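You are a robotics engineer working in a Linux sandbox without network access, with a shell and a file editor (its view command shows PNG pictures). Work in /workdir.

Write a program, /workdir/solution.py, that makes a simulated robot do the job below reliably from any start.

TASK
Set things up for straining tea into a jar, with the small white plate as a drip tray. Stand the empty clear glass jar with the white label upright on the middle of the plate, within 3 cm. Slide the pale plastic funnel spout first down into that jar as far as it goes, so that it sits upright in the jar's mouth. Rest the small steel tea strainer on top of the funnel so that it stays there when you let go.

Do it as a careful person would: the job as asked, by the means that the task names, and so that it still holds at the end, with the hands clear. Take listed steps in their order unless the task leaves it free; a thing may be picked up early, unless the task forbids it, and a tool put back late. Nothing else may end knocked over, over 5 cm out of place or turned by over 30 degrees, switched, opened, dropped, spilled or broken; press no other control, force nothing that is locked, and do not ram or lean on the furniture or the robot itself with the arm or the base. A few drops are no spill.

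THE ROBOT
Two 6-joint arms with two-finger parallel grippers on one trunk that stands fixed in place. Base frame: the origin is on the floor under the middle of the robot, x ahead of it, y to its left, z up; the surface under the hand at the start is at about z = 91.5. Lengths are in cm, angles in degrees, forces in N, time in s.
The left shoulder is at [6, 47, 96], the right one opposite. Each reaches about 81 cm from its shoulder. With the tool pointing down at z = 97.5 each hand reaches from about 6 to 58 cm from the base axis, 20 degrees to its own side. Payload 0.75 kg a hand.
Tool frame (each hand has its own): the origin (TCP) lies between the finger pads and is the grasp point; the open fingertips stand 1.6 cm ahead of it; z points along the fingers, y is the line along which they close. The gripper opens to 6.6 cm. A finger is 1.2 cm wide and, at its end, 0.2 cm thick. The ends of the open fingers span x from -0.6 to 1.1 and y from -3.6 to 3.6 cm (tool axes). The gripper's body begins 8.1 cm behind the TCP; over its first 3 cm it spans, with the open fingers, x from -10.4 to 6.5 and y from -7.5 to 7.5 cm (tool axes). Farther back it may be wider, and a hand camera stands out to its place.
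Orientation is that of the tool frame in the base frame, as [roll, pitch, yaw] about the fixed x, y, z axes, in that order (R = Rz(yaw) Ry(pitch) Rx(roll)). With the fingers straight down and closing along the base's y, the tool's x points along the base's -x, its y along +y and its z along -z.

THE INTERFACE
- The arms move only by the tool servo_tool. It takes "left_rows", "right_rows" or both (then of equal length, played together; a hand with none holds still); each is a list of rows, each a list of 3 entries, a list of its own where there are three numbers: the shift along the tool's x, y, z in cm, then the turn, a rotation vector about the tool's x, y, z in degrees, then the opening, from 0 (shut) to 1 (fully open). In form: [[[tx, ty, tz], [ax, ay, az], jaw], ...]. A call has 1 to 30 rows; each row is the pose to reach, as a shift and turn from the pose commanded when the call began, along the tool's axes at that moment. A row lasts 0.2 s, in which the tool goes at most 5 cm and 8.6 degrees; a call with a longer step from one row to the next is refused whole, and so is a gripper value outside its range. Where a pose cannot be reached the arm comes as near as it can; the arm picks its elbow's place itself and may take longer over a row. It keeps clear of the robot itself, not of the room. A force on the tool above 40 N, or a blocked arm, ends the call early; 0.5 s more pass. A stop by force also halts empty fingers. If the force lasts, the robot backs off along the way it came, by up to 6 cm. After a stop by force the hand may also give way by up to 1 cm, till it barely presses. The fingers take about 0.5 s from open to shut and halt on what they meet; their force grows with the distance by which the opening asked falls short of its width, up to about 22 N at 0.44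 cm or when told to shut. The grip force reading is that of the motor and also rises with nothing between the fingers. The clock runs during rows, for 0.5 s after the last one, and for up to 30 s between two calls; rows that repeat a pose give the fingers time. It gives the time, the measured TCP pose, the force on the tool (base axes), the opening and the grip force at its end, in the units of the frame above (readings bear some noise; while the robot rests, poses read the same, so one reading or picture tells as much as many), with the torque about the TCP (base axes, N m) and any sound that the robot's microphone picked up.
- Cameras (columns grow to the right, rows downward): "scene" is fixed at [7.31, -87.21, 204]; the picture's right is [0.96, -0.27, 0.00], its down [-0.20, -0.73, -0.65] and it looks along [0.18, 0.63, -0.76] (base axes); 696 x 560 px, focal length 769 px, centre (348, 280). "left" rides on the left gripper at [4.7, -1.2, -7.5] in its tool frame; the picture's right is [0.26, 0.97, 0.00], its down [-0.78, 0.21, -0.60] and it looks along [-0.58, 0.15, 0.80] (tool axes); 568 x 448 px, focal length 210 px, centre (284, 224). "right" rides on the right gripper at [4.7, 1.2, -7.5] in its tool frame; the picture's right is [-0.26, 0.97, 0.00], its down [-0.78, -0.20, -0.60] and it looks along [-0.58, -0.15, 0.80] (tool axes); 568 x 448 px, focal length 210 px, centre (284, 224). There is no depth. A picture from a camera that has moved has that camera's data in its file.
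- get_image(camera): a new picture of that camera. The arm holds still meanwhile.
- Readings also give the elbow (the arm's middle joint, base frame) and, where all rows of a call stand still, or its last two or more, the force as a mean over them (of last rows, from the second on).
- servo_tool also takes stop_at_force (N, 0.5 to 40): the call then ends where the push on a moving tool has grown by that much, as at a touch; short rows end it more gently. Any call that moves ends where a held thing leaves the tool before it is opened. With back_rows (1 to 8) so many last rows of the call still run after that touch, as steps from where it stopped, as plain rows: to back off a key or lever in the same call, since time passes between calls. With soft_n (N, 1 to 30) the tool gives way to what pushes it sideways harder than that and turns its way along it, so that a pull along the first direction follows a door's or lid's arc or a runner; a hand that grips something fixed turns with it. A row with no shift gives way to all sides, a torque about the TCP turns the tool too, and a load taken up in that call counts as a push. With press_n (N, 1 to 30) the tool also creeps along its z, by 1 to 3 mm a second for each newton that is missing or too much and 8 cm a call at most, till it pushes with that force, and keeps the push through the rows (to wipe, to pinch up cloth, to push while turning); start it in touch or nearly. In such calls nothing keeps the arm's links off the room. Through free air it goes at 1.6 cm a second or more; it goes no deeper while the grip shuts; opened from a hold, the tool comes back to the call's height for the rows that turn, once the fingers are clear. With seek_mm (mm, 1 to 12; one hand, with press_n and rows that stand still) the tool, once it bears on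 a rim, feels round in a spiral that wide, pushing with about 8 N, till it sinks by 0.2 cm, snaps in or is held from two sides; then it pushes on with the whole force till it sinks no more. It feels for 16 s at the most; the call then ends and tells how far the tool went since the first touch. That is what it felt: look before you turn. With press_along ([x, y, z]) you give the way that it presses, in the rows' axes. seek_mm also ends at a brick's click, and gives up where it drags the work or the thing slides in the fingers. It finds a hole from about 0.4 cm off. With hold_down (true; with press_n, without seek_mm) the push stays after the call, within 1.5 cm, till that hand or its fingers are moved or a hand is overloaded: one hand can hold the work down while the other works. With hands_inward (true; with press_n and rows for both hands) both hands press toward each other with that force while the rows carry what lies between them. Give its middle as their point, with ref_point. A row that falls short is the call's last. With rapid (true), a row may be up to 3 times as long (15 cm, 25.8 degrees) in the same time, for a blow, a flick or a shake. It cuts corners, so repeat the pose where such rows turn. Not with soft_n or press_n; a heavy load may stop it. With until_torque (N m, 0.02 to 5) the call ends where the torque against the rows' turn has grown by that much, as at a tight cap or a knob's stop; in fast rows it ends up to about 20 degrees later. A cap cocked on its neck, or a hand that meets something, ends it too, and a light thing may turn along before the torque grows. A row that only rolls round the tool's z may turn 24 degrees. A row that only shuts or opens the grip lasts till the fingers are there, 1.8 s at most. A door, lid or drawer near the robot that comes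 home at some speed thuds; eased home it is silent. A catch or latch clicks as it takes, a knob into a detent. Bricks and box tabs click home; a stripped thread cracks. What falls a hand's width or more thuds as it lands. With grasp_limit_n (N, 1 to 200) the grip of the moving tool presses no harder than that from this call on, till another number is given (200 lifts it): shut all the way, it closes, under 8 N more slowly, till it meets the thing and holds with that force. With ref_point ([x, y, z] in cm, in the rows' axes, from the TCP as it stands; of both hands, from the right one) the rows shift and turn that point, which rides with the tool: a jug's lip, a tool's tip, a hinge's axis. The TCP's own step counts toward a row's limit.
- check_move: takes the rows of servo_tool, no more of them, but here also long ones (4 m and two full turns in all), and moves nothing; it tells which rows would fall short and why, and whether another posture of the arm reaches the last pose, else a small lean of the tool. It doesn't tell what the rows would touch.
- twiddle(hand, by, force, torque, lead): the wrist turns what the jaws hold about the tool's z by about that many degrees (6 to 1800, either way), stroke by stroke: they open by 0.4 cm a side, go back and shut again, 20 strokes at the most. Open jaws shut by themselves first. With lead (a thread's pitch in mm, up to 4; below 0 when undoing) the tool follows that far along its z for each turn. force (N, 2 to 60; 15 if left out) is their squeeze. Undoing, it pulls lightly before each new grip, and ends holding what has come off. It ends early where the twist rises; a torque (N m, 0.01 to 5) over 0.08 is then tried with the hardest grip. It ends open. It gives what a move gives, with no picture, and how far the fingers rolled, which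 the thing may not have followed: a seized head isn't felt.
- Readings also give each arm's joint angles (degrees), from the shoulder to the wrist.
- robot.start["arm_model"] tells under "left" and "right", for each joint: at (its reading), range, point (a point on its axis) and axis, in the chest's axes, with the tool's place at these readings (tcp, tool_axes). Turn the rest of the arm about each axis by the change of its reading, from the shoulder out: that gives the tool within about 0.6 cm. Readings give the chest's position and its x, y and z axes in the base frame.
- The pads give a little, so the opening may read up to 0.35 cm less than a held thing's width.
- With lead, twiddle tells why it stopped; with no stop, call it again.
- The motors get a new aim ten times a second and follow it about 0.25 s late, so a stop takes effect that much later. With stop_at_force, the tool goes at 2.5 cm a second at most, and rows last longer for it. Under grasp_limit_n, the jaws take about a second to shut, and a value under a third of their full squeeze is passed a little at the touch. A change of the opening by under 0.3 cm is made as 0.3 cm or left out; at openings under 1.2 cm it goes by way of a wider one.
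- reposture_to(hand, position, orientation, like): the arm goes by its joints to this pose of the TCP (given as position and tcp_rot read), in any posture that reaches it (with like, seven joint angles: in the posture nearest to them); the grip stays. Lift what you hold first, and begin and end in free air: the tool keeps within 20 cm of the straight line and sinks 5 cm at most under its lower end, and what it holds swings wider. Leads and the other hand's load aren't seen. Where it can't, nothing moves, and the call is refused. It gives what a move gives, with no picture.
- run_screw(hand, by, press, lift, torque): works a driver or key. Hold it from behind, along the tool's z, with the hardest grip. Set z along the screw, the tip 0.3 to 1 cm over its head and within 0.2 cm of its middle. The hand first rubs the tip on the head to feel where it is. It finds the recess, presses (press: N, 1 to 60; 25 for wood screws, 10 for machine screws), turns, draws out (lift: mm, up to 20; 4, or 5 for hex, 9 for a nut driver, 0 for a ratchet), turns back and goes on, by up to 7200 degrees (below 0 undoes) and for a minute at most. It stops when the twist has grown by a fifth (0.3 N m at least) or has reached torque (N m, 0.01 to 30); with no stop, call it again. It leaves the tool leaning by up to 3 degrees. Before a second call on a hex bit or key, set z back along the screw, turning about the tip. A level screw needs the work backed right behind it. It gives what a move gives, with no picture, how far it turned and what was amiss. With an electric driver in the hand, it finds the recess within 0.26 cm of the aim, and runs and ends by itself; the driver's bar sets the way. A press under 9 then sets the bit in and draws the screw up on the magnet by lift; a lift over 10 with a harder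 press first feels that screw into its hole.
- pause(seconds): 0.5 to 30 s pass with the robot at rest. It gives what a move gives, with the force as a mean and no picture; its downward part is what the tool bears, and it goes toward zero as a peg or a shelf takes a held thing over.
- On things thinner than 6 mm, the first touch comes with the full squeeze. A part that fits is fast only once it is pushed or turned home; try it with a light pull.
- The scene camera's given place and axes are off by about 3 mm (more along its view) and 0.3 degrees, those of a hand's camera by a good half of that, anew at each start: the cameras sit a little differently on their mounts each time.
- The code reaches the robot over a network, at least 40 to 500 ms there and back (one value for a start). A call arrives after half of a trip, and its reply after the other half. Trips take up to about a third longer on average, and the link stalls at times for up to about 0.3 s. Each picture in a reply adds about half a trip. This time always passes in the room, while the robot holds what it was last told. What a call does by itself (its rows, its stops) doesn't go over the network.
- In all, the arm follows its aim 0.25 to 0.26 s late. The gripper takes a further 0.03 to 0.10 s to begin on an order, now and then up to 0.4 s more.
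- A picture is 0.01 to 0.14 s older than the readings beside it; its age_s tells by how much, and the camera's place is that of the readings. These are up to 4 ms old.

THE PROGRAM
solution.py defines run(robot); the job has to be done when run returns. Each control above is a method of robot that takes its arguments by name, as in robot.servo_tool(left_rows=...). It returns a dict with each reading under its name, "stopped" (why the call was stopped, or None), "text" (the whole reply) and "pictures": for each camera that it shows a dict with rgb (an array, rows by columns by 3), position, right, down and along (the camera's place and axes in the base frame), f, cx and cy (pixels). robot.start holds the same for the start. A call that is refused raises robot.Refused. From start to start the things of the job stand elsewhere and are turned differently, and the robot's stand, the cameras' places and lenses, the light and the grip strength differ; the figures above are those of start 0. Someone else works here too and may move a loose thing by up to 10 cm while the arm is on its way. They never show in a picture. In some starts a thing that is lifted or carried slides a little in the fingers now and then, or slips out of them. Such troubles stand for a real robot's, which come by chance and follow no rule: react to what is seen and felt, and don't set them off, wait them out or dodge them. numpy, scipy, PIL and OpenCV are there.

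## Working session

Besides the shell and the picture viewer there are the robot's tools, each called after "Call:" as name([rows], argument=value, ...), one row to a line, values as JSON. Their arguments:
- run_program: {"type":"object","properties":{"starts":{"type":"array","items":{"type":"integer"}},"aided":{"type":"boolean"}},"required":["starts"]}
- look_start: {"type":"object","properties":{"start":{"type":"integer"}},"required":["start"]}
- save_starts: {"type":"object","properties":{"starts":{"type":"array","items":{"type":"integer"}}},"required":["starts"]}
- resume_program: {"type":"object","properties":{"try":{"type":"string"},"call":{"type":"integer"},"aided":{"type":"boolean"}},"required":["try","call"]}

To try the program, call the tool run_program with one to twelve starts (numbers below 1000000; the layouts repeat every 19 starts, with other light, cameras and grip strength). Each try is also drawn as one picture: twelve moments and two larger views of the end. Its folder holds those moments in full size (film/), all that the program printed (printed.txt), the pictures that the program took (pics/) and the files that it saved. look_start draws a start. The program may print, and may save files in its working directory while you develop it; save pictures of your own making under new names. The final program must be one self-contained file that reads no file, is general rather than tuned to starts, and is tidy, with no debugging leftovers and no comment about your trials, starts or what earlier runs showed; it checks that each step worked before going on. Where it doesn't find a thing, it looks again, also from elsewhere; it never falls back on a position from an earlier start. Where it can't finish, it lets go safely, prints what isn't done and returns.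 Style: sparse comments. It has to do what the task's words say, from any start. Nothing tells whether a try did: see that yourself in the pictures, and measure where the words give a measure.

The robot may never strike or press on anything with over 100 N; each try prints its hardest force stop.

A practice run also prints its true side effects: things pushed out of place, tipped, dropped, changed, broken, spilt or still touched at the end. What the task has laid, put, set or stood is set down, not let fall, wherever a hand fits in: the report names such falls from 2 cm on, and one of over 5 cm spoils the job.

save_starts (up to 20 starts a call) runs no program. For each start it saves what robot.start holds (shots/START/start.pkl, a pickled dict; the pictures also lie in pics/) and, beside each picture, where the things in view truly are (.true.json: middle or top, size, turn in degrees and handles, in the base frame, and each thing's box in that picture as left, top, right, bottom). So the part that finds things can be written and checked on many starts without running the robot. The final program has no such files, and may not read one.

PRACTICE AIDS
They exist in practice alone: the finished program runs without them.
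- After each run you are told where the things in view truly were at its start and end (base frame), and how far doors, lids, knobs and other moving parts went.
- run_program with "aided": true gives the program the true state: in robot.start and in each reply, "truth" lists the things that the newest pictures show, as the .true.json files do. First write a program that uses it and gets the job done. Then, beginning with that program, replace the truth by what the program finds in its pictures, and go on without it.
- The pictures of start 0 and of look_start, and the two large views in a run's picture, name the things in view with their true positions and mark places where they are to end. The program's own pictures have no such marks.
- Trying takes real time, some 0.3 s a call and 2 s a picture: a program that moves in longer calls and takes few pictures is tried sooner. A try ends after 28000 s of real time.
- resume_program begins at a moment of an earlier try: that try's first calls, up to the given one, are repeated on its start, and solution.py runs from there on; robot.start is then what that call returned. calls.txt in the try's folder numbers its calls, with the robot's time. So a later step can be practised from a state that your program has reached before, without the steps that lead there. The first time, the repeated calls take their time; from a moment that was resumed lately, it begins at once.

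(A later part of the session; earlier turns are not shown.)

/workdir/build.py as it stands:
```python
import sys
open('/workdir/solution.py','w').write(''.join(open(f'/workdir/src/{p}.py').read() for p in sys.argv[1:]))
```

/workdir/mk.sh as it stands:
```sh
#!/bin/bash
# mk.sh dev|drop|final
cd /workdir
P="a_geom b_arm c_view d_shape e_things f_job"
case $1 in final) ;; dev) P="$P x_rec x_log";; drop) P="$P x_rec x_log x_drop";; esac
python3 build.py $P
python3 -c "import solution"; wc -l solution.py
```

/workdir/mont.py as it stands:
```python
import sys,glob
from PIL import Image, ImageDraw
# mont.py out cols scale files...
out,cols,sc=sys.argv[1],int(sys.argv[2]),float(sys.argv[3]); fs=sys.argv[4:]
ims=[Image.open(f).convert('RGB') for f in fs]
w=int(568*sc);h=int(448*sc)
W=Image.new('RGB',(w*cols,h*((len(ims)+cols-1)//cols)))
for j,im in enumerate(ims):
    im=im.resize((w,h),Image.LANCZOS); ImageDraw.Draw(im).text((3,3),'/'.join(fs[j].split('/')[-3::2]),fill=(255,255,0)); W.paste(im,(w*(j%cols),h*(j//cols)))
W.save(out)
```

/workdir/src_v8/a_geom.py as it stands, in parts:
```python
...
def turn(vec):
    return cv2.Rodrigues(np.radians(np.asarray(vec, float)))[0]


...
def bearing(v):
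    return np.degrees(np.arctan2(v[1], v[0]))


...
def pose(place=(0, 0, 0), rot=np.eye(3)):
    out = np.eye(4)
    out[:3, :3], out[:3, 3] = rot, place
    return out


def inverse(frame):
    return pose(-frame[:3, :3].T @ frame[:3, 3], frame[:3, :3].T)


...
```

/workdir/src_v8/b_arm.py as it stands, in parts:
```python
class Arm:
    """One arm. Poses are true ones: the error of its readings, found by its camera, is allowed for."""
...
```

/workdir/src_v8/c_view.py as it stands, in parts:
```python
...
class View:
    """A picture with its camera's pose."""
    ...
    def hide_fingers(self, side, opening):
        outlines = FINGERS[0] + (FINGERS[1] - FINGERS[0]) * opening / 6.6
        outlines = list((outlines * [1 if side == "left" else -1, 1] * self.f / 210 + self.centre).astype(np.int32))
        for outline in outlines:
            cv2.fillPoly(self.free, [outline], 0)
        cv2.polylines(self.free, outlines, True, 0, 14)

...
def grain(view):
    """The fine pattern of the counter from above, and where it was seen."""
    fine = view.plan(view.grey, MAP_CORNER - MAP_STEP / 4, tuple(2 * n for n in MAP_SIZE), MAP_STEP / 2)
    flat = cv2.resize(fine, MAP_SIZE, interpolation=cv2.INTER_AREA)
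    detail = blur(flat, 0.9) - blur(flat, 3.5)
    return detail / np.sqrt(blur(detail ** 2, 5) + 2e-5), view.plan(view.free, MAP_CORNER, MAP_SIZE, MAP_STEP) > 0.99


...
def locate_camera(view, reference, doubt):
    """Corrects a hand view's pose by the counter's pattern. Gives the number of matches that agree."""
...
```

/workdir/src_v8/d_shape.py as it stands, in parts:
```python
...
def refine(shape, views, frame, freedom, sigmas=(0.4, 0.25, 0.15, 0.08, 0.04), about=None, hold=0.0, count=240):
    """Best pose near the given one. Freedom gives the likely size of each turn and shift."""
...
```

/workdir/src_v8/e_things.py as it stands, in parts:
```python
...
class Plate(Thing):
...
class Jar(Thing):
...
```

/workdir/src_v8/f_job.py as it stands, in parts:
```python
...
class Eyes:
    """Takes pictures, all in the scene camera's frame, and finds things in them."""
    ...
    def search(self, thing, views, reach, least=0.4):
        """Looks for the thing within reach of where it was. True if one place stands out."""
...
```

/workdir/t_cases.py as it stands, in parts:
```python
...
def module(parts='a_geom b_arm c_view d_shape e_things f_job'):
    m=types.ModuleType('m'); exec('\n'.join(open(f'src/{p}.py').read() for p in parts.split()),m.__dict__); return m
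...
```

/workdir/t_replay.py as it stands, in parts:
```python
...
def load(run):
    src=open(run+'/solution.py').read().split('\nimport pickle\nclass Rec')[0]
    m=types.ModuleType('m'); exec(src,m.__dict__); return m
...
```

Call:
run_program(starts=[142,143,144,145,146,147,148])

```text
start 142: the program ran to its end; ended at 293 s after 145 calls; force stops 0; side effects: none; picture: runs/049_start142/film.png
truly, at the start (base frame, cm): glass jar middle [47.2, 17.6, 96.7], turned 179.0 degrees; side plate middle [41.0, 0.0, 92.0], turned -90.0 degrees; funnel middle [46.0, -18.0, 99.0], turned -90.0 degrees; glass jar top [47.2, 17.6, 91.4], turned 179.0 degrees; tea strainer middle [35.2, 25.5, 93.4], turned -96.0 degrees; front left ring knob middle [31.4, -45.2, 81.2], turned to 0.0 degrees (shut 0.0, open 180.0); front right ring knob middle [31.4, -52.4, 81.2], turned to 0.0 degrees (shut 0.0, open 180.0); scouring sponge middle [53.0, 31.0, 92.4]; rear left ring knob middle [31.4, -59.6, 81.2], turned to 0.0 degrees (shut 0.0, open 180.0); tumbler middle [46.0, -18.0, 95.6], turned -90.0 degrees; tomato middle [60.4, 27.4, 95.4], turned 110.0 degrees; blender plug middle [56.2, 5.7, 92.7], turned -58.0 degrees; apricot middle [59.3, 31.6, 94.9], turned -90.0 degrees; rear right ring knob middle [31.4, -66.8, 81.2], turned to 0.0 degrees (shut 0.0, open 180.0); lime middle [64.6, 21.2, 96.0], turned -89.0 degrees; tomato middle [71.0, 20.2, 112.2], turned 9.0 degrees
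truly, at the end (base frame, cm): glass jar middle [40.1, -0.3, 97.3], turned 160.0 degrees; side plate middle [41.0, 0.0, 92.0], turned -90.0 degrees; funnel middle [40.1, -0.2, 99.6], turned -87.0 degrees; glass jar top [40.1, -0.3, 92.0], turned 160.0 degrees; tea strainer middle [40.7, 3.8, 106.5], turned -101.0 degrees; rear left ring knob middle [31.4, -59.6, 81.2], turned to 0.0 degrees (shut 0.0, open 180.0); rear right ring knob middle [31.4, -66.8, 81.2], turned to 0.0 degrees (shut 0.0, open 180.0); front right ring knob middle [31.4, -52.4, 81.2], turned to 0.0 degrees (shut 0.0, open 180.0); oven heat knob middle [31.4, -74.0, 81.2], turned to 0.0 degrees (shut 0.0, open 220.0); front left ring knob middle [31.4, -45.2, 81.2], turned to 0.0 degrees (shut 0.0, open 180.0); oven lamp knob middle [31.4, -81.2, 81.2], turned to 0.0 degrees (shut 0.0, open 60.0)
truly, parts that move: front left ring knob turns from 0 (shut) to 180 (open) degrees: 0 at the start, 0 to 0 on the way, 0 at the end; front right ring knob turns from 0 (shut) to 180 (open) degrees: 0 at the start, 0 to 0 on the way, 0 at the end; rear left ring knob turns from 0 (shut) to 180 (open) degrees: 0 at the start, 0 to 0 on the way, 0 at the end; rear right ring knob turns from 0 (shut) to 180 (open) degrees: 0 at the start, 0 to 0 on the way, 0 at the end; oven heat knob turns from 0 (shut) to 220 (open) degrees: 0 at the start, 0 to 0 on the way, 0 at the end; oven lamp knob turns from 0 (shut) to 60 (open) degrees: 0 at the start, 0 to 0 on the way, 0 at the end; utensil drawer slides from 0 (shut) to 370 (open) mm: 0 at the start, 0 to 0 on the way, 0 at the end; blender button slides from 0 (shut) to 2 (open) mm: -0 at the start, -0 to -0 on the way, -0 at the end
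Trying again: the jar is not where it was.

start 143: the program ran to its end; ended at 512 s after 228 calls; force stops 0; side effects: none; picture: runs/049_start143/film.png
truly, at the start (base frame, cm): glass jar middle [48.2, 8.0, 96.7], turned -99.0 degrees; side plate middle [41.0, -10.0, 92.0], turned -90.0 degrees; funnel middle [46.0, -28.0, 99.0], turned -90.0 degrees; glass jar top [48.2, 8.0, 91.4], turned -99.0 degrees; tea strainer middle [33.3, 15.5, 93.4], turned -83.0 degrees; tumbler middle [46.0, -28.0, 95.6], turned -90.0 degrees; salt lid middle [62.8, -21.2, 104.8], turned -142.0 degrees; salt canister middle [62.8, -21.2, 98.1], turned -142.0 degrees; blender plug middle [56.2, -4.3, 92.7], turned -58.0 degrees; teapot lid middle [57.8, 61.6, 92.5], turned -80.0 degrees; scouring sponge middle [53.0, 21.0, 92.4]; tomato middle [62.0, 25.8, 95.5], turned 160.0 degrees
truly, at the end (base frame, cm): glass jar middle [48.4, 8.1, 96.7], turned -57.0 degrees; side plate middle [41.2, -10.0, 92.0], turned -88.0 degrees; funnel middle [46.0, -28.0, 99.0], turned -90.0 degrees; glass jar top [48.4, 8.1, 91.4], turned -57.0 degrees; tea strainer middle [33.3, 15.5, 93.4], turned -83.0 degrees; front left ring knob middle [31.4, -55.2, 81.2], turned to 0.0 degrees (shut 0.0, open 180.0); front right ring knob middle [31.4, -62.4, 81.2], turned to 0.0 degrees (shut 0.0, open 180.0); rear left ring knob middle [31.4, -69.6, 81.2], turned to 0.0 degrees (shut 0.0, open 180.0); rear right ring knob middle [31.4, -76.8, 81.2], turned to 0.0 degrees (shut 0.0, open 180.0); oven heat knob middle [31.4, -84.0, 81.2], turned to 0.0 degrees (shut 0.0, open 220.0); tumbler middle [46.0, -28.0, 95.6], turned -90.0 degrees
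truly, parts that move: front right ring knob turns from 0 (shut) to 180 (open) degrees: 0 at the start, 0 to 0 on the way, 0 at the end; front left ring knob turns from 0 (shut) to 180 (open) degrees: 0 at the start, 0 to 0 on the way, 0 at the end; rear left ring knob turns from 0 (shut) to 180 (open) degrees: 0 at the start, 0 to 0 on the way, 0 at the end; rear right ring knob turns from 0 (shut) to 180 (open) degrees: 0 at the start, 0 to 0 on the way, 0 at the end; oven heat knob turns from 0 (shut) to 220 (open) degrees: 0 at the start, 0 to 0 on the way, 0 at the end; oven lamp knob turns from 0 (shut) to 60 (open) degrees: 0 at the start, 0 to 0 on the way, 0 at the end; utensil drawer slides from 0 (shut) to 370 (open) mm: 0 at the start, 0 to 0 on the way, 0 at the end; blender button slides from 0 (shut) to 2 (open) mm: -0 at the start, -0 to -0 on the way, -0 at the end
Trying again: the jar is not where it was.
Trying again: the jar slipped.
Trying again: the left arm fell short.
Trying again: the left arm fell short.
Trying again: the jar slipped.
Trying again: the left arm fell short.
Trying again: the jar is not where it was.
Trying again: the jar is not where it was.
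Trying again: the jar is not where it was.
Trying again: the jar is not where it was.
Trying again: the jar is not where it was.
Trying again: the jar is not where it was.
Trying again: the jar is not where it was.
Stopping: the jar is not where it was.
Not done: the jar does not stand on the middle of the plate.
Not done: the funnel does not sit upright in the jar.
Not done: the strainer does not rest on the upright funnel.

start 144: the program ran to its end; ended at 340 s after 143 calls; force stops 0; side effects: none; picture: runs/049_start144/film.png
truly, at the start (base frame, cm): glass jar middle [42.7, 31.5, 96.7], turned 3.0 degrees; side plate middle [39.5, 9.2, 92.0], turned -177.0 degrees; funnel middle [46.0, -8.0, 99.0], turned -90.0 degrees; glass jar top [42.7, 31.5, 91.4], turned 3.0 degrees; tea strainer middle [33.8, 31.0, 93.4], turned -89.0 degrees; rear left ring knob middle [31.4, -49.6, 81.2], turned to 0.0 degrees (shut 0.0, open 180.0); front right ring knob middle [31.4, -42.4, 81.2], turned to 0.0 degrees (shut 0.0, open 180.0); rear right ring knob middle [31.4, -56.8, 81.2], turned to 0.0 degrees (shut 0.0, open 180.0); scouring sponge middle [53.0, 41.0, 92.4]; front left ring knob middle [31.4, -35.2, 81.2], turned to 0.0 degrees (shut 0.0, open 180.0); oven heat knob middle [31.4, -64.0, 81.2], turned to 0.0 degrees (shut 0.0, open 220.0); tomato middle [60.4, 37.4, 95.4], turned 110.0 degrees; blender plug middle [56.2, 15.7, 92.7], turned -58.0 degrees; apricot middle [59.3, 41.6, 94.9], turned -90.0 degrees; tomato middle [71.0, 30.2, 112.2], turned 9.0 degrees; lime middle [64.6, 31.2, 96.0], turned -89.0 degrees
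truly, at the end (base frame, cm): glass jar middle [39.3, 9.2, 97.3], turned 10.0 degrees; side plate middle [39.5, 9.2, 92.0], turned -176.0 degrees; funnel middle [39.3, 8.9, 99.6], turned -98.0 degrees; glass jar top [39.3, 9.2, 92.0], turned 10.0 degrees; tea strainer middle [36.7, 12.4, 106.3], turned -50.0 degrees; rear right ring knob middle [31.4, -56.8, 81.2], turned to 0.0 degrees (shut 0.0, open 180.0); oven heat knob middle [31.4, -64.0, 81.2], turned to 0.0 degrees (shut 0.0, open 220.0); rear left ring knob middle [31.4, -49.6, 81.2], turned to 0.0 degrees (shut 0.0, open 180.0); oven lamp knob middle [31.4, -71.2, 81.2], turned to 0.0 degrees (shut 0.0, open 60.0); front right ring knob middle [31.4, -42.4, 81.2], turned to 0.0 degrees (shut 0.0, open 180.0); front left ring knob middle [31.4, -35.2, 81.2], turned to 0.0 degrees (shut 0.0, open 180.0); scouring sponge middle [53.0, 41.0, 92.4]
truly, parts that move: rear left ring knob turns from 0 (shut) to 180 (open) degrees: 0 at the start, 0 to 0 on the way, 0 at the end; front right ring knob turns from 0 (shut) to 180 (open) degrees: 0 at the start, 0 to 0 on the way, 0 at the end; rear right ring knob turns from 0 (shut) to 180 (open) degrees: 0 at the start, 0 to 0 on the way, 0 at the end; front left ring knob turns from 0 (shut) to 180 (open) degrees: 0 at the start, 0 to 0 on the way, 0 at the end; oven heat knob turns from 0 (shut) to 220 (open) degrees: 0 at the start, 0 to 0 on the way, 0 at the end; oven lamp knob turns from 0 (shut) to 60 (open) degrees: 0 at the start, 0 to 0 on the way, 0 at the end; utensil drawer slides from 0 (shut) to 370 (open) mm: 0 at the start, 0 to 0 on the way, 0 at the end; blender button slides from 0 (shut) to 2 (open) mm: -0 at the start, -0 to -0 on the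 way, -0 at the end
Trying again: the strainer is not where it was.

start 145: the program ran to its end; ended at 317 s after 144 calls; force stops 0; side effects: none; picture: runs/049_start145/film.png
truly, at the start (base frame, cm): glass jar middle [40.4, 19.7, 96.7], turned 175.0 degrees; side plate middle [36.0, 0.0, 92.0], turned -90.0 degrees; funnel middle [41.0, -18.0, 99.0], turned -90.0 degrees; glass jar top [40.4, 19.7, 91.4], turned 175.0 degrees; tea strainer middle [31.0, 22.0, 93.4], turned -90.0 degrees; scouring sponge middle [48.0, 31.0, 92.4]; apricot middle [54.3, 31.6, 94.9], turned -90.0 degrees; tomato middle [57.0, 35.8, 95.5], turned 160.0 degrees; tumbler middle [41.0, -18.0, 95.6], turned -90.0 degrees; tomato middle [55.4, 27.4, 95.4], turned 110.0 degrees; cooling rack middle [62.8, -64.7, 95.7], turned -90.0 degrees; teapot lid middle [52.8, 71.6, 92.5], turned -80.0 degrees; rye loaf middle [65.0, -64.6, 103.0]; cutlery drawer middle [46.1, 45.2, 77.5], slid to 0.0 (shut 0.0, open 37.0); enamel pan middle [63.1, -56.7, 94.9], turned 88.0 degrees; ginger root middle [63.0, 29.1, 94.5], turned -105.0 degrees
truly, at the end (base frame, cm): glass jar middle [36.2, 0.2, 97.3], turned 178.0 degrees; side plate middle [36.0, 0.0, 92.0], turned -90.0 degrees; funnel middle [36.0, 0.7, 99.6], turned -101.0 degrees; glass jar top [36.2, 0.2, 92.0], turned 178.0 degrees; tea strainer middle [35.8, 4.3, 106.9], turned -80.0 degrees; rear left ring knob middle [26.4, -59.6, 81.2], turned to 0.0 degrees (shut 0.0, open 180.0); rear right ring knob middle [26.4, -66.8, 81.2], turned to 0.0 degrees (shut 0.0, open 180.0); front right ring knob middle [26.4, -52.4, 81.2], turned to 0.0 degrees (shut 0.0, open 180.0); oven heat knob middle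 [26.4, -74.0, 81.2], turned to 0.0 degrees (shut 0.0, open 220.0); front left ring knob middle [26.4, -45.2, 81.2], turned to 0.0 degrees (shut 0.0, open 180.0); oven lamp knob middle [26.4, -81.2, 81.2], turned to 0.0 degrees (shut 0.0, open 60.0)
truly, parts that move: cutlery drawer slides from 0 (shut) to 370 (open) mm: 0 at the start, 0 to 0 on the way, 0 at the end; front left ring knob turns from 0 (shut) to 180 (open) degrees: 0 at the start, 0 to 0 on the way, 0 at the end; front right ring knob turns from 0 (shut) to 180 (open) degrees: 0 at the start, 0 to 0 on the way, 0 at the end; utensil drawer slides from 0 (shut) to 370 (open) mm: 0 at the start, 0 to 0 on the way, 0 at the end; blender button slides from 0 (shut) to 2 (open) mm: -0 at the start, -0 to -0 on the way, -0 at the end; rear left ring knob turns from 0 (shut) to 180 (open) degrees: 0 at the start, 0 to 0 on the way, 0 at the end; rear right ring knob turns from 0 (shut) to 180 (open) degrees: 0 at the start, 0 to 0 on the way, 0 at the end; oven heat knob turns from 0 (shut) to 220 (open) degrees: 0 at the start, 0 to 0 on the way, 0 at the end
Trying again: the strainer is not where it was.

start 146: the program ran to its end; ended at 345 s after 145 calls; force stops 0; side effects: none; picture: runs/049_start146/film.png
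truly, at the start (base frame, cm): glass jar middle [47.1, 19.5, 96.7], turned -91.0 degrees; side plate middle [41.0, 0.0, 92.0], turned -90.0 degrees; funnel middle [46.0, -18.0, 99.0], turned -90.0 degrees; glass jar top [47.1, 19.5, 91.4], turned -91.0 degrees; tea strainer middle [36.0, 26.9, 93.4], turned 76.0 degrees; front left ring knob middle [31.4, -45.2, 81.2], turned to 0.0 degrees (shut 0.0, open 180.0); front right ring knob middle [31.4, -52.4, 81.2], turned to 0.0 degrees (shut 0.0, open 180.0); rear left ring knob middle [31.4, -59.6, 81.2], turned to 0.0 degrees (shut 0.0, open 180.0); tumbler middle [46.0, -18.0, 95.6], turned -90.0 degrees; rear right ring knob middle [31.4, -66.8, 81.2], turned to 0.0 degrees (shut 0.0, open 180.0); blender plug middle [56.2, 5.7, 92.7], turned -58.0 degrees; scouring sponge middle [53.0, 31.0, 92.4]; oven heat knob middle [31.4, -74.0, 81.2], turned to 0.0 degrees (shut 0.0, open 220.0); tomato middle [60.4, 27.4, 95.4], turned 110.0 degrees; cooling rack middle [67.8, -64.7, 95.7], turned -90.0 degrees; tomato middle [70.7, 14.0, 112.0], turned 61.0 degrees
truly, at the end (base frame, cm): glass jar middle [40.8, 0.0, 97.3], turned -104.0 degrees; side plate middle [41.0, 0.0, 92.0], turned -90.0 degrees; funnel middle [41.1, 0.0, 99.6], turned -79.0 degrees; glass jar top [40.8, 0.0, 92.0], turned -104.0 degrees; tea strainer middle [37.4, 2.2, 106.4], turned -32.0 degrees; rear left ring knob middle [31.4, -59.6, 81.2], turned to 0.0 degrees (shut 0.0, open 180.0); rear right ring knob middle [31.4, -66.8, 81.2], turned to 0.0 degrees (shut 0.0, open 180.0); front right ring knob middle [31.4, -52.4, 81.2], turned to 0.0 degrees (shut 0.0, open 180.0); oven heat knob middle [31.4, -74.0, 81.2], turned to 0.0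 degrees (shut 0.0, open 220.0); front left ring knob middle [31.4, -45.2, 81.2], turned to 0.0 degrees (shut 0.0, open 180.0); oven lamp knob middle [31.4, -81.2, 81.2], turned to 0.0 degrees (shut 0.0, open 60.0); teapot lid middle [57.8, 71.6, 92.5], turned -80.0 degrees
truly, parts that move: front left ring knob turns from 0 (shut) to 180 (open) degrees: 0 at the start, 0 to 0 on the way, 0 at the end; front right ring knob turns from 0 (shut) to 180 (open) degrees: 0 at the start, 0 to 0 on the way, 0 at the end; rear left ring knob turns from 0 (shut) to 180 (open) degrees: 0 at the start, 0 to 0 on the way, 0 at the end; rear right ring knob turns from 0 (shut) to 180 (open) degrees: 0 at the start, 0 to 0 on the way, 0 at the end; oven heat knob turns from 0 (shut) to 220 (open) degrees: 0 at the start, 0 to 0 on the way, 0 at the end; oven lamp knob turns from 0 (shut) to 60 (open) degrees: 0 at the start, 0 to 0 on the way, 0 at the end; utensil drawer slides from 0 (shut) to 370 (open) mm: 0 at the start, 0 to 0 on the way, 0 at the end; blender button slides from 0 (shut) to 2 (open) mm: -0 at the start, -0 to -0 on the way, -0 at the end
Trying again: the strainer is not where it was.

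start 147: the program ran to its end; ended at 306 s after 147 calls; force stops 0; side effects: none; picture: runs/049_start147/film.png
truly, at the start (base frame, cm): glass jar middle [42.2, 13.0, 96.7], turned 22.0 degrees; side plate middle [34.3, -5.8, 92.0], turned 2.0 degrees; funnel middle [41.0, -23.0, 99.0], turned -90.0 degrees; glass jar top [42.2, 13.0, 91.4], turned 22.0 degrees; tea strainer middle [31.0, 17.0, 93.4], turned -90.0 degrees; tumbler middle [41.0, -23.0, 95.6], turned -90.0 degrees; salt lid middle [57.8, -16.2, 104.8], turned -142.0 degrees; scouring sponge middle [48.0, 26.0, 92.4]; blender plug middle [51.2, 0.7, 92.7], turned -58.0 degrees; salt canister middle [57.8, -16.2, 98.1], turned -142.0 degrees; tomato middle [55.4, 22.4, 95.4], turned 110.0 degrees; apricot middle [54.3, 26.6, 94.9], turned -90.0 degrees; tomato middle [65.7, 9.0, 112.0], turned 61.0 degrees; tomato middle [66.0, 15.2, 112.2], turned 9.0 degrees; lime middle [59.6, 16.2, 96.0], turned -89.0 degrees; tomato middle [57.0, 30.7, 95.5], turned 160.0 degrees
truly, at the end (base frame, cm): glass jar middle [34.2, -5.6, 97.3], turned 25.0 degrees; side plate middle [34.3, -5.8, 92.0], turned 2.0 degrees; funnel middle [34.4, -6.2, 99.6], turned -80.0 degrees; glass jar top [34.2, -5.6, 92.0], turned 25.0 degrees; tea strainer middle [32.9, -1.3, 106.0], turned -71.0 degrees; rear left ring knob middle [26.4, -64.6, 81.2], turned to 0.0 degrees (shut 0.0, open 180.0); front right ring knob middle [26.4, -57.4, 81.2], turned to 0.0 degrees (shut 0.0, open 180.0); rear right ring knob middle [26.4, -71.8, 81.2], turned to 0.0 degrees (shut 0.0, open 180.0); front left ring knob middle [26.4, -50.2, 81.2], turned to 0.0 degrees (shut 0.0, open 180.0); oven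 heat knob middle [26.4, -79.0, 81.2], turned to 0.0 degrees (shut 0.0, open 220.0); oven lamp knob middle [26.4, -86.2, 81.2], turned to 0.0 degrees (shut 0.0, open 60.0)
truly, parts that move: front right ring knob turns from 0 (shut) to 180 (open) degrees: 0 at the start, 0 to 0 on the way, 0 at the end; rear left ring knob turns from 0 (shut) to 180 (open) degrees: 0 at the start, 0 to 0 on the way, 0 at the end; front left ring knob turns from 0 (shut) to 180 (open) degrees: 0 at the start, 0 to 0 on the way, 0 at the end; rear right ring knob turns from 0 (shut) to 180 (open) degrees: 0 at the start, 0 to 0 on the way, 0 at the end; utensil drawer slides from 0 (shut) to 370 (open) mm: 0 at the start, 0 to 0 on the way, 0 at the end; blender button slides from 0 (shut) to 2 (open) mm: -0 at the start, -0 to -0 on the way, -0 at the end; cutlery drawer slides from 0 (shut) to 370 (open) mm: 0 at the start, 0 to 0 on the way, 0 at the end; oven heat knob turns from 0 (shut) to 220 (open) degrees: 0 at the start, 0 to 0 on the way, 0 at the end
Trying again: the strainer is not where it was.

start 148: the program ran to its end; ended at 306 s after 130 calls; force stops 0; side effects: none; picture: runs/049_start148/film.png
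truly, at the start (base frame, cm): glass jar middle [47.7, 18.3, 96.7], turned 19.0 degrees; side plate middle [41.0, 0.0, 92.0], turned -90.0 degrees; funnel middle [46.0, -18.0, 99.0], turned -90.0 degrees; glass jar top [47.7, 18.3, 91.4], turned 19.0 degrees; tea strainer middle [34.4, 23.5, 93.4], turned 90.0 degrees; front left ring knob middle [31.4, -45.2, 81.2], turned to 0.0 degrees (shut 0.0, open 180.0); front right ring knob middle [31.4, -52.4, 81.2], turned to 0.0 degrees (shut 0.0, open 180.0); rear left ring knob middle [31.4, -59.6, 81.2], turned to 0.0 degrees (shut 0.0, open 180.0); tumbler middle [46.0, -18.0, 95.6], turned -90.0 degrees; rear right ring knob middle [31.4, -66.8, 81.2], turned to 0.0 degrees (shut 0.0, open 180.0); blender plug middle [56.2, 5.7, 92.7], turned -58.0 degrees; scouring sponge middle [53.0, 31.0, 92.4]; oven heat knob middle [31.4, -74.0, 81.2], turned to 0.0 degrees (shut 0.0, open 220.0); tomato middle [60.4, 27.4, 95.4], turned 110.0 degrees; cooling rack middle [67.8, -64.7, 95.7], turned -90.0 degrees
truly, at the end (base frame, cm): glass jar middle [40.9, 0.2, 97.3], turned 16.0 degrees; side plate middle [41.0, 0.0, 92.0], turned -90.0 degrees; funnel middle [40.8, 0.5, 99.6], turned -99.0 degrees; glass jar top [40.9, 0.2, 92.0], turned 16.0 degrees; tea strainer middle [38.3, 3.1, 106.8], turned -49.0 degrees; rear left ring knob middle [31.4, -59.6, 81.2], turned to 0.0 degrees (shut 0.0, open 180.0); rear right ring knob middle [31.4, -66.8, 81.2], turned to 0.0 degrees (shut 0.0, open 180.0); front right ring knob middle [31.4, -52.4, 81.2], turned to 0.0 degrees (shut 0.0, open 180.0); oven heat knob middle [31.4, -74.0, 81.2], turned to 0.0 degrees (shut 0.0, open 220.0); front left ring knob middle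 [31.4, -45.2, 81.2], turned to 0.0 degrees (shut 0.0, open 180.0); oven lamp knob middle [31.4, -81.2, 81.2], turned to 0.0 degrees (shut 0.0, open 60.0); teapot lid middle [57.8, 71.6, 92.5], turned -80.0 degrees
truly, parts that move: front left ring knob turns from 0 (shut) to 180 (open) degrees: 0 at the start, 0 to 0 on the way, 0 at the end; front right ring knob turns from 0 (shut) to 180 (open) degrees: 0 at the start, 0 to 0 on the way, 0 at the end; rear left ring knob turns from 0 (shut) to 180 (open) degrees: 0 at the start, 0 to 0 on the way, 0 at the end; rear right ring knob turns from 0 (shut) to 180 (open) degrees: 0 at the start, 0 to 0 on the way, 0 at the end; oven heat knob turns from 0 (shut) to 220 (open) degrees: 0 at the start, 0 to 0 on the way, 0 at the end; oven lamp knob turns from 0 (shut) to 60 (open) degrees: 0 at the start, 0 to 0 on the way, 0 at the end; utensil drawer slides from 0 (shut) to 370 (open) mm: 0 at the start, 0 to 0 on the way, 0 at the end; blender button slides from 0 (shut) to 2 (open) mm: -0 at the start, -0 to -0 on the way, -0 at the end
```

View /workdir/runs/049_start143/film.png

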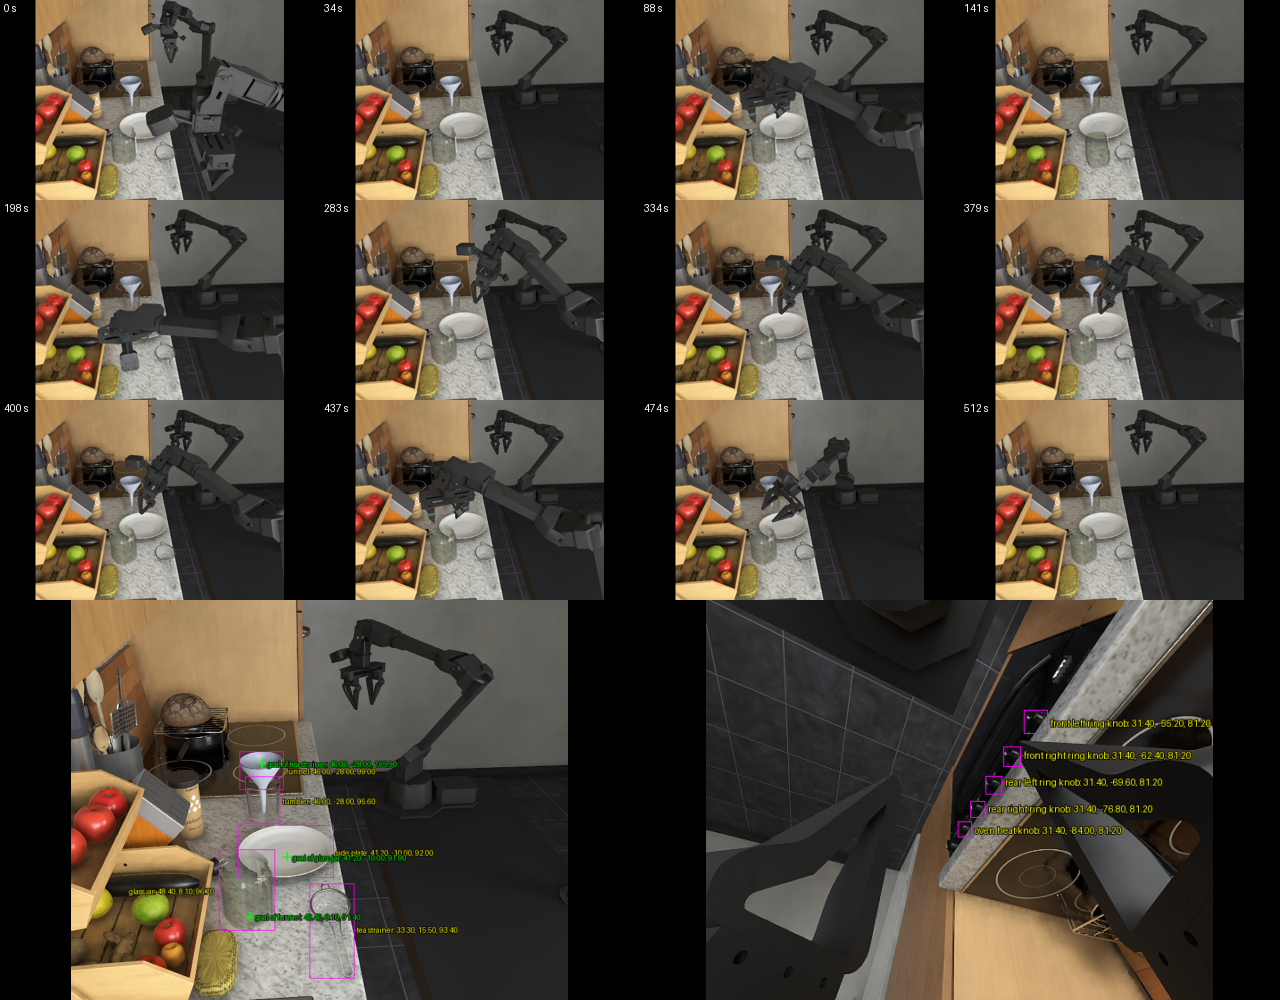

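```bash
cd /workdir; ./mk.sh dev; sed -n '1,400p' runs/049_start143/calls.txt | cut -c1-150 | sed -n '25,60p'; ls runs/049_start143/pics | head -5; cat runs/049_start143/pics/$(ls runs/049_start143/pics | grep left.json | sed -n 8p) | head -c 700
```

```text
1327 solution.py
25 63.6 s get_image
26 66.5 s servo_tool
27 67.7 s servo_tool
28 67.8 s get_image
29 68.4 s get_image
30 72.2 s servo_tool
31 74.0 s servo_tool
32 76.8 s servo_tool
33 76.9 s get_image
34 80.3 s servo_tool
35 80.4 s get_image
36 81.1 s get_image
37 88.0 s servo_tool
38 88.1 s get_image
39 88.6 s get_image
40 92.6 s servo_tool
41 92.7 s get_image
42 93.1 s get_image
43 96.4 s servo_tool
44 96.5 s get_image
45 97.0 s get_image
46 100.6 s servo_tool
47 101.8 s servo_tool
48 102.9 s servo_tool
49 104.3 s servo_tool
50 106.1 s servo_tool
51 107.3 s servo_tool
52 108.3 s servo_tool
53 108.4 s get_image
54 112.1 s servo_tool
55 114.0 s servo_tool
56 115.8 s servo_tool
57 122.5 s servo_tool
58 123.3 s servo_tool
59 127.6 s servo_tool
60 127.7 s get_image
000_left.json
000_left.png
000_right.json
000_right.png
000_scene.json
{"position": [43.23, 22.6, 117.78], "right": [0.8715, 0.4708, -0.1371], "down": [0.3388, -0.376, 0.8625], "along": [0.3545, -0.7981, -0.4872], "f": 209.6, "cx": 284.0, "cy": 224.0, "age_s": 0.023}
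```

Call:
run_program(starts=[143], aided=true)

```text
start 143: the program ran to its end; ended at 335 s after 163 calls; force stops 0; side effects: none; picture: runs/050_start143/film.png
truly, at the start (base frame, cm): glass jar middle [48.2, 8.0, 96.7], turned -99.0 degrees; side plate middle [41.0, -10.0, 92.0], turned -90.0 degrees; funnel middle [46.0, -28.0, 99.0], turned -90.0 degrees; glass jar top [48.2, 8.0, 91.4], turned -99.0 degrees; tea strainer middle [33.3, 15.5, 93.4], turned -83.0 degrees; tumbler middle [46.0, -28.0, 95.6], turned -90.0 degrees; salt lid middle [62.8, -21.2, 104.8], turned -142.0 degrees; salt canister middle [62.8, -21.2, 98.1], turned -142.0 degrees; blender plug middle [56.2, -4.3, 92.7], turned -58.0 degrees; teapot lid middle [57.8, 61.6, 92.5], turned -80.0 degrees; scouring sponge middle [53.0, 21.0, 92.4]; tomato middle [62.0, 25.8, 95.5], turned 160.0 degrees
truly, at the end (base frame, cm): glass jar middle [41.0, -9.9, 97.3], turned -73.0 degrees; side plate middle [41.0, -10.0, 92.0], turned -90.0 degrees; funnel middle [41.1, -10.1, 99.6], turned -88.0 degrees; glass jar top [41.0, -9.9, 92.0], turned -73.0 degrees; tea strainer middle [39.3, -6.2, 106.4], turned -70.0 degrees; front left ring knob middle [31.4, -55.2, 81.2], turned to 0.0 degrees (shut 0.0, open 180.0); front right ring knob middle [31.4, -62.4, 81.2], turned to 0.0 degrees (shut 0.0, open 180.0); rear left ring knob middle [31.4, -69.6, 81.2], turned to 0.0 degrees (shut 0.0, open 180.0); rear right ring knob middle [31.4, -76.8, 81.2], turned to 0.0 degrees (shut 0.0, open 180.0); oven heat knob middle [31.4, -84.0, 81.2], turned to 0.0 degrees (shut 0.0, open 220.0); tumbler middle [46.0, -28.0, 95.6], turned -90.0 degrees
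truly, parts that move: front right ring knob turns from 0 (shut) to 180 (open) degrees: 0 at the start, 0 to 0 on the way, 0 at the end; front left ring knob turns from 0 (shut) to 180 (open) degrees: 0 at the start, 0 to 0 on the way, 0 at the end; rear left ring knob turns from 0 (shut) to 180 (open) degrees: 0 at the start, 0 to 0 on the way, 0 at the end; rear right ring knob turns from 0 (shut) to 180 (open) degrees: 0 at the start, 0 to 0 on the way, 0 at the end; oven heat knob turns from 0 (shut) to 220 (open) degrees: 0 at the start, 0 to 0 on the way, 0 at the end; oven lamp knob turns from 0 (shut) to 60 (open) degrees: 0 at the start, 0 to 0 on the way, 0 at the end; utensil drawer slides from 0 (shut) to 370 (open) mm: 0 at the start, 0 to 0 on the way, 0 at the end; blender button slides from 0 (shut) to 2 (open) mm: -0 at the start, -0 to -0 on the way, -0 at the end
Trying again: the jar is not where it was.
Trying again: the jar is not where it was.
tilts [0, 0, 2, 12]
```

```bash
cd /workdir; cat > t_fin.py <<'E'
"""Views from a run without a log: rebuilt from pics and their json."""
from t_cases import *
import json,os
m=module()
def picture(f):
    d=json.load(open(f[:-4]+'.json')); d['rgb']=np.array(Image.open(f).convert('RGB')); return d
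def cam_in_tool(side):
    s=1 if side=='left' else -1
    ax=np.array([[.26*s,.97,0],[-.78,.21*s,-.6],[-.58,.15*s,.8]]).T
    return m.pose([4.7,-1.2*s,-7.5],m.Rotation.from_matrix(ax).as_matrix())
def listing(run):
    pics=[f for f in sorted(glob.glob(run+'/pics/*.png')) if not os.path.basename(f).startswith('000')]
    calls=[l.split() for l in open(run+'/calls.txt') if 'get_image' in l]
    return {int(c[0]):(float(c[1]),f) for c,f in zip(calls,pics)}
def tool_of(f):
    side=f[:-4].split('_')[-1]; d=json.load(open(f[:-4]+'.json'))
    return side,m.pose(d['position'],m.Rotation.from_matrix(np.array([d['right'],d['down'],d['along']]).T).as_matrix())@m.inverse(cam_in_tool(side))
def view(run,call,opening=6.6,ref={},err=np.zeros(6)):
    L=listing(run); f=L[call][1]
    if run not in ref: ref[run]=m.grain(m.View(picture(L[min(L)][1])))[0]
    if f.endswith('scene.png'): return m.View(picture(f))
    side,tool=tool_of(f); v=m.View(picture(f),tool[:3,3],err); v.hide_fingers(side,opening)
    v.agree=m.locate_camera(v,ref[run],m.Arm.ERROR); return v
if __name__=='__main__':
    run=sys.argv[1]
    for c,(t,f) in listing(run).items():
        if not f.endswith('scene.png'):
            side,T=tool_of(f); print(c,t,os.path.basename(f)[:3],side[0],T[:3,3].round(0),T[:3,2].round(1),end=' | ')
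E
python3 t_fin.py runs/049_start143
```

```text
6 10.9 007 l [ 31.  19. 115.] [ 0.1 -0.1 -1. ] | 8 13.3 010 l [ 35.  12. 115.] [ 0.2 -0.1 -1. ] | 10 15.6 012 l [ 31.   3. 114.] [ 0.3 -0.3 -0.9] | 13 24.4 016 r [ 31. -40. 116.] [ 0.2 -0.  -1. ] | 15 26.7 019 r [ 35. -28. 116.] [ 0.2  0.1 -1. ] | 17 29.3 021 r [ 33. -17. 116.] [ 0.2  0.1 -1. ] | 21 57.6 027 l [ 47.  17. 112.] [ 0.1 -0.3 -0.9] | 24 63.0 030 l [ 47.  12. 109.] [-0.3 -0.7 -0.7] | 28 67.8 034 l [ 46.   9. 107.] [-0.2 -0.8 -0.6] | 33 76.9 040 l [ 46.  16. 113.] [ 0.1 -0.4 -0.9] | 35 80.4 043 l [ 41.  11. 113.] [ 0.4 -0.1 -0.9] | 38 88.1 047 l [ 46.  16. 113.] [ 0.1 -0.4 -0.9] | 41 92.7 050 l [ 47.  13. 109.] [-0.2 -0.7 -0.6] | 44 96.5 053 l [ 46.   9. 107.] [-0.3 -0.7 -0.6] | 53 108.4 064 l [ 45.   9. 107.] [-0.3 -0.7 -0.6] | 60 127.7 073 r [ 36.  -3. 111.] [ 0.5  0.2 -0.9] | 62 131.5 076 r [ 43.  -8. 113.] [ 0.1  0.4 -0.9] | 66 147.0 081 l [ 42.  15. 113.] [ 0.  -0.2 -1. ] | 68 150.6 084 l [ 39.  11. 113.] [ 0.2 -0.1 -1. ] | 72 162.5 089 l [45. 23. 98.] [ 0.1 -0.6 -0.8] | 76 168.2 093 l [45. 19. 96.] [ 0.1 -0.6 -0.8] | 83 180.2 101 l [ 47.  15. 106.] [ 0.1 -0.6 -0.8] | 95 220.0 116 l [ 43.  16. 113.] [ 0.  -0.3 -0.9] | 97 223.7 118 l [ 39.  11. 114.] [ 0.2 -0.1 -1. ] | 100 231.2 121 l [ 43.  15. 113.] [ 0.  -0.2 -1. ] | 102 234.8 123 l [ 39.  11. 113.] [ 0.2 -0.1 -1. ] | 106 246.3 127 l [44. 22. 98.] [ 0.2 -0.6 -0.8] | 110 251.8 131 l [45. 19. 96.] [ 0.2 -0.6 -0.8] | 120 279.0 142 l [ 42.  16. 117.] [ 0.  -0.3 -0.9] | 122 282.5 145 l [ 36.  12. 117.] [ 0.3 -0.1 -1. ] | 125 289.5 148 l [ 47.  17. 113.] [ 0.1 -0.4 -0.9] | 128 294.1 151 l [ 45.  11. 108.] [ 0.2 -0.7 -0.7] | 132 299.4 155 l [ 47.   7. 106.] [ 0.2 -0.7 -0.7] | 137 309.4 160 l [ 47.  16. 113.] [ 0.1 -0.4 -0.9] | 139 313.0 162 l [ 40.  11. 113.] [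 0.4 -0.1 -0.9] | 142 319.8 165 l [ 47.  17. 113.] [ 0.1 -0.4 -0.9] | 145 324.9 168 l [ 44.  11. 108.] [ 0.3 -0.8 -0.6] | 148 330.2 171 l [ 47.  16. 114.] [ 0.1 -0.4 -0.9] | 150 333.7 173 l [ 41.  10. 113.] [ 0.4 -0.1 -0.9] | 153 340.0 176 l [ 47.  17. 113.] [ 0.1 -0.4 -0.9] | 157 354.0 180 r [ 46.   5. 108.] [ 0.8  0.3 -0.5] | 160 357.8 183 r [ 50.   6. 107.] [ 0.8  0.4 -0.5] | 166 375.8 189 l [ 46.  16. 112.] [ 0.1 -0.4 -0.9] | 168 379.2 192 l [ 41.  10. 113.] [ 0.4 -0.1 -0.9] | 171 385.9 195 l [ 47.  17. 113.] [ 0.1 -0.4 -0.9] | 174 390.6 198 l [ 48.  12. 108.] [ 0.5 -0.5 -0.7] | 177 396.3 201 l [ 46.  17. 114.] [ 0.1 -0.4 -0.9] | 179 399.8 203 l [ 41.  11. 113.] [ 0.4 -0.1 -0.9] | 182 406.3 206 l [ 47.  17. 113.] [ 0.1 -0.4 -0.9] | 185 411.0 209 l [ 45.  11. 108.] [ 0.2 -0.7 -0.7] | 189 416.4 213 l [ 47.   7. 106.] [ 0.2 -0.7 -0.7] | 194 425.4 218 l [ 47.  16. 114.] [ 0.1 -0.4 -0.9] | 196 429.0 220 l [ 41.  11. 113.] [ 0.4 -0.1 -0.9] | 199 436.7 223 l [ 47.  17. 113.] [ 0.1 -0.4 -0.9] | 202 442.0 226 l [ 45.  11. 108.] [ 0.3 -0.8 -0.6] | 205 447.7 229 l [ 46.  16. 114.] [ 0.1 -0.4 -0.9] | 207 451.3 231 l [ 41.  11. 113.] [ 0.4 -0.1 -0.9] | 210 458.4 234 l [ 47.  17. 113.] [ 0.1 -0.4 -0.9] | 214 473.3 238 r [ 45.   5. 108.] [ 0.8  0.3 -0.5] | 218 488.1 242 l [ 46.  16. 112.] [ 0.1 -0.4 -0.9] | 220 491.7 244 l [ 41.  11. 113.] [ 0.4 -0.1 -0.9] | 223 498.6 247 l [ 47.  17. 113.] [ 0.1 -0.4 -0.9] | 226 503.0 250 l [ 48.  12. 108.] [ 0.5 -0.5 -0.7] | 
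```

```bash
cd /workdir; cat > t_f143.py <<'E'
from t_fin import *
run='runs/049_start143'; L=listing(run)
E_=m.Eyes.__new__(m.Eyes); E_.plate=m.Plate(); E_.plate.pose=m.pose([41.2,-10,91])
def sc(c): return view(run,min(k for k in L if k>c and L[k][1].endswith('scene.png')))
def show(th): return f"{th.pose[:3,3]} yaw {m.bearing(th.pose[:3,0]):.0f} up {np.degrees(th.pose[:2,2]).round()}"
jar=m.Jar(); jar.pose=jar.home=m.pose([48.4,8.1,91],m.turn(m.UP*33))
for a,bs in ((125,(128,132)),(142,(145,)),(153,(157,160)),(171,(174,)),(182,(185,189)),(199,(202,)),(210,(214,)),(223,(226,))):
    jar.pose=m.pose([48.4,8.1,91],m.turn(m.UP*33)); jar.lost=False
    v=view(run,a); ok=E_.search(jar,[v,sc(a)],16,.5); print('find',a,v.agree,v.change,ok,show(jar))
    for b in bs:
        v=view(run,b,6.6 if b==bs[0] else 2.8,err=v.change if L[b][1][-8:]==L[a][1][-8:] else np.zeros(6)); was=jar.pose
        ok=E_.search(jar,[v,sc(b)],12,.25); p=jar.pose
        f,s=m.refine(jar.shape,[v],jar.pose,jar.freedom*[0,0,0,1,1,1],hold=.004)
        print('   conf',b,v.agree,v.change,ok,show(jar),'own %.2f'%s,f[:3,3],flush=True)
E
OMP_NUM_THREADS=1 python3 t_f143.py; cd runs/049_start143/pics; python3 /workdir/mont.py /workdir/pics/m.png 3 0.75 148_left.png 151_left.png 155_left.png 168_left.png 183_right.png 198_left.png
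```

```text
find 125 92 [-0.4  -2.15  1.03  0.08 -1.3   0.38] True [48.64  7.13 91.33] yaw 33 up [ 0. -1.]
   conf 128 30 [ 0.09 -1.97  1.2  -0.21 -1.21  0.29] True [48.69  7.   91.1 ] yaw 31 up [ 0. -2.] own 0.15 [48.78  6.93 91.08]
   conf 132 32 [-0.08 -1.87  1.22 -0.15 -1.33  0.24] True [48.7   7.   91.12] yaw 32 up [-0. -1.] own 0.05 [48.65  7.02 91.16]
find 142 86 [-0.67 -1.83  1.07  0.22 -1.23  0.25] True [48.68  7.1  91.3 ] yaw 34 up [ 0. -0.]
   conf 145 21 [ 0.79 -2.72  1.65 -0.9  -1.11  0.45] True [48.67  6.64 90.88] yaw 33 up [ 0. -0.] own -0.01 [48.67  6.64 90.87]
find 153 89 [-0.52 -2.    1.05  0.12 -1.26  0.3 ] True [48.66  7.17 91.35] yaw 33 up [ 0. -0.]
   conf 157 0 [ 0.4   4.13  3.17 -0.37 -0.27  0.13] True [48.5   7.94 91.86] yaw 29 up [-0.  1.] own 0.02 [48.68  8.09 91.7 ]
   conf 160 0 [ 2.47 -1.17 -4.14  0.25 -0.17  0.38] True [48.68  7.57 91.68] yaw 31 up [-1.  2.] own 0.06 [48.    7.15 91.5 ]
find 171 89 [-0.53 -1.95  1.05  0.15 -1.25  0.33] True [48.66  7.11 91.36] yaw 33 up [ 0. -0.]
   conf 174 22 [-1.25 -2.3  -0.01 -0.11 -1.65  0.33] True [48.62  7.03 91.  ] yaw 31 up [ 1. -2.] own 0.04 [48.73  6.99 90.81]
find 182 90 [-0.49 -1.98  0.99  0.17 -1.27  0.31] True [48.67  7.13 91.33] yaw 33 up [ 0. -0.]
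   conf 185 33 [ 0.63 -2.43  1.34 -0.58 -1.16  0.63] True [48.66  7.14 91.25] yaw 31 up [-0. -2.] own 0.16 [48.57  7.2  91.35]
   conf 189 33 [-0.33 -2.06  1.03 -0.19 -1.34  0.13] True [48.6   7.09 91.07] yaw 33 up [ 1. -3.] own 0.03 [48.67  7.08 91.05]
find 199 90 [-0.47 -2.08  1.03  0.12 -1.3   0.34] True [48.68  7.12 91.32] yaw 33 up [ 0. -0.]
   conf 202 13 [ 1.37  2.87 -0.62  0.82 -2.31  0.41] False [48.68  7.12 91.32] yaw 33 up [ 0. -0.] own -0.01 [48.94  5.66 91.09]
find 210 92 [-0.41 -2.06  1.03  0.11 -1.28  0.37] True [48.68  7.1  91.34] yaw 33 up [ 0. -0.]
   conf 214 0 [ 7.43  2.26 -4.21 -0.19 -0.12 -0.18] True [48.54  7.8  91.8 ] yaw 28 up [-0.  2.] own 0.01 [48.24  7.88 91.73]
find 223 91 [-0.45 -2.13  1.05  0.1  -1.28  0.35] True [48.65  7.1  91.32] yaw 33 up [ 0. -0.]
   conf 226 24 [-0.45 -2.71 -0.1  -0.49 -1.32  0.91] True [48.67  7.13 91.27] yaw 33 up [-0. -1.] own 0.07 [48.55  7.23 91.34]
```

View /workdir/pics/m.png

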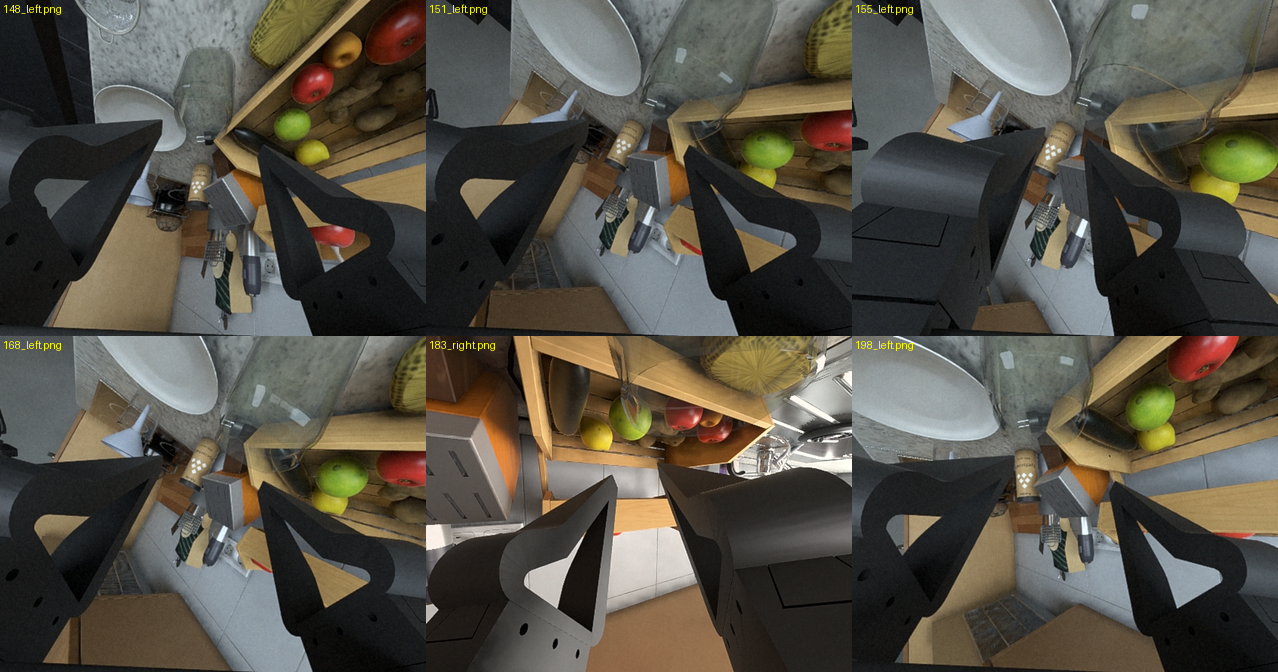

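```bash
cd /workdir; sed -n '53,60p;76,96p;110,121p' runs/049_start143/calls.txt | tr '\n' ';'; cd runs/049_start143/pics; ls | grep scene.png | tr '\n' ' '; python3 /workdir/mont.py /workdir/pics/m.png 3 0.75 064_left.png 081_left.png 093_left.png 101_left.png 116_left.png 131_left.png
```

```text
53 108.4 s get_image;54 112.1 s servo_tool;55 114.0 s servo_tool;56 115.8 s servo_tool;57 122.5 s servo_tool;58 123.3 s servo_tool;59 127.6 s servo_tool;60 127.7 s get_image;76 168.2 s get_image;77 168.6 s get_image;78 173.7 s servo_tool;79 174.7 s servo_tool;80 176.1 s servo_tool;81 178.9 s servo_tool;82 180.1 s servo_tool;83 180.2 s get_image;84 188.4 s servo_tool;85 190.0 s servo_tool;86 196.7 s servo_tool;87 198.3 s servo_tool;88 199.6 s servo_tool;89 200.6 s servo_tool;90 205.2 s servo_tool;91 206.4 s servo_tool;92 208.2 s servo_tool;93 213.8 s servo_tool;94 219.9 s servo_tool;95 220.0 s get_image;96 223.6 s servo_tool;110 251.8 s get_image;111 252.2 s get_image;112 257.7 s servo_tool;113 258.7 s servo_tool;114 260.1 s servo_tool;115 263.6 s servo_tool;116 265.5 s servo_tool;117 267.3 s servo_tool;118 272.8 s servo_tool;119 278.9 s servo_tool;120 279.0 s get_image;121 282.4 s servo_tool;000_scene.png 004_scene.png 005_scene.png 024_scene.png 028_scene.png 031_scene.png 035_scene.png 044_scene.png 048_scene.png 051_scene.png 054_scene.png 077_scene.png 085_scene.png 090_scene.png 094_scene.png 119_scene.png 124_scene.png 128_scene.png 132_scene.png 146_scene.png 149_scene.png 152_scene.png 156_scene.png 163_scene.png 166_scene.png 169_scene.png 174_scene.png 177_scene.png 181_scene.png 184_scene.png 193_scene.png 196_scene.png 199_scene.png 204_scene.png 207_scene.png 210_scene.png 214_scene.png 221_scene.png 224_scene.png 227_scene.png 232_scene.png 235_scene.png 239_scene.png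 245_scene.png 248_scene.png 251_scene.png 
```

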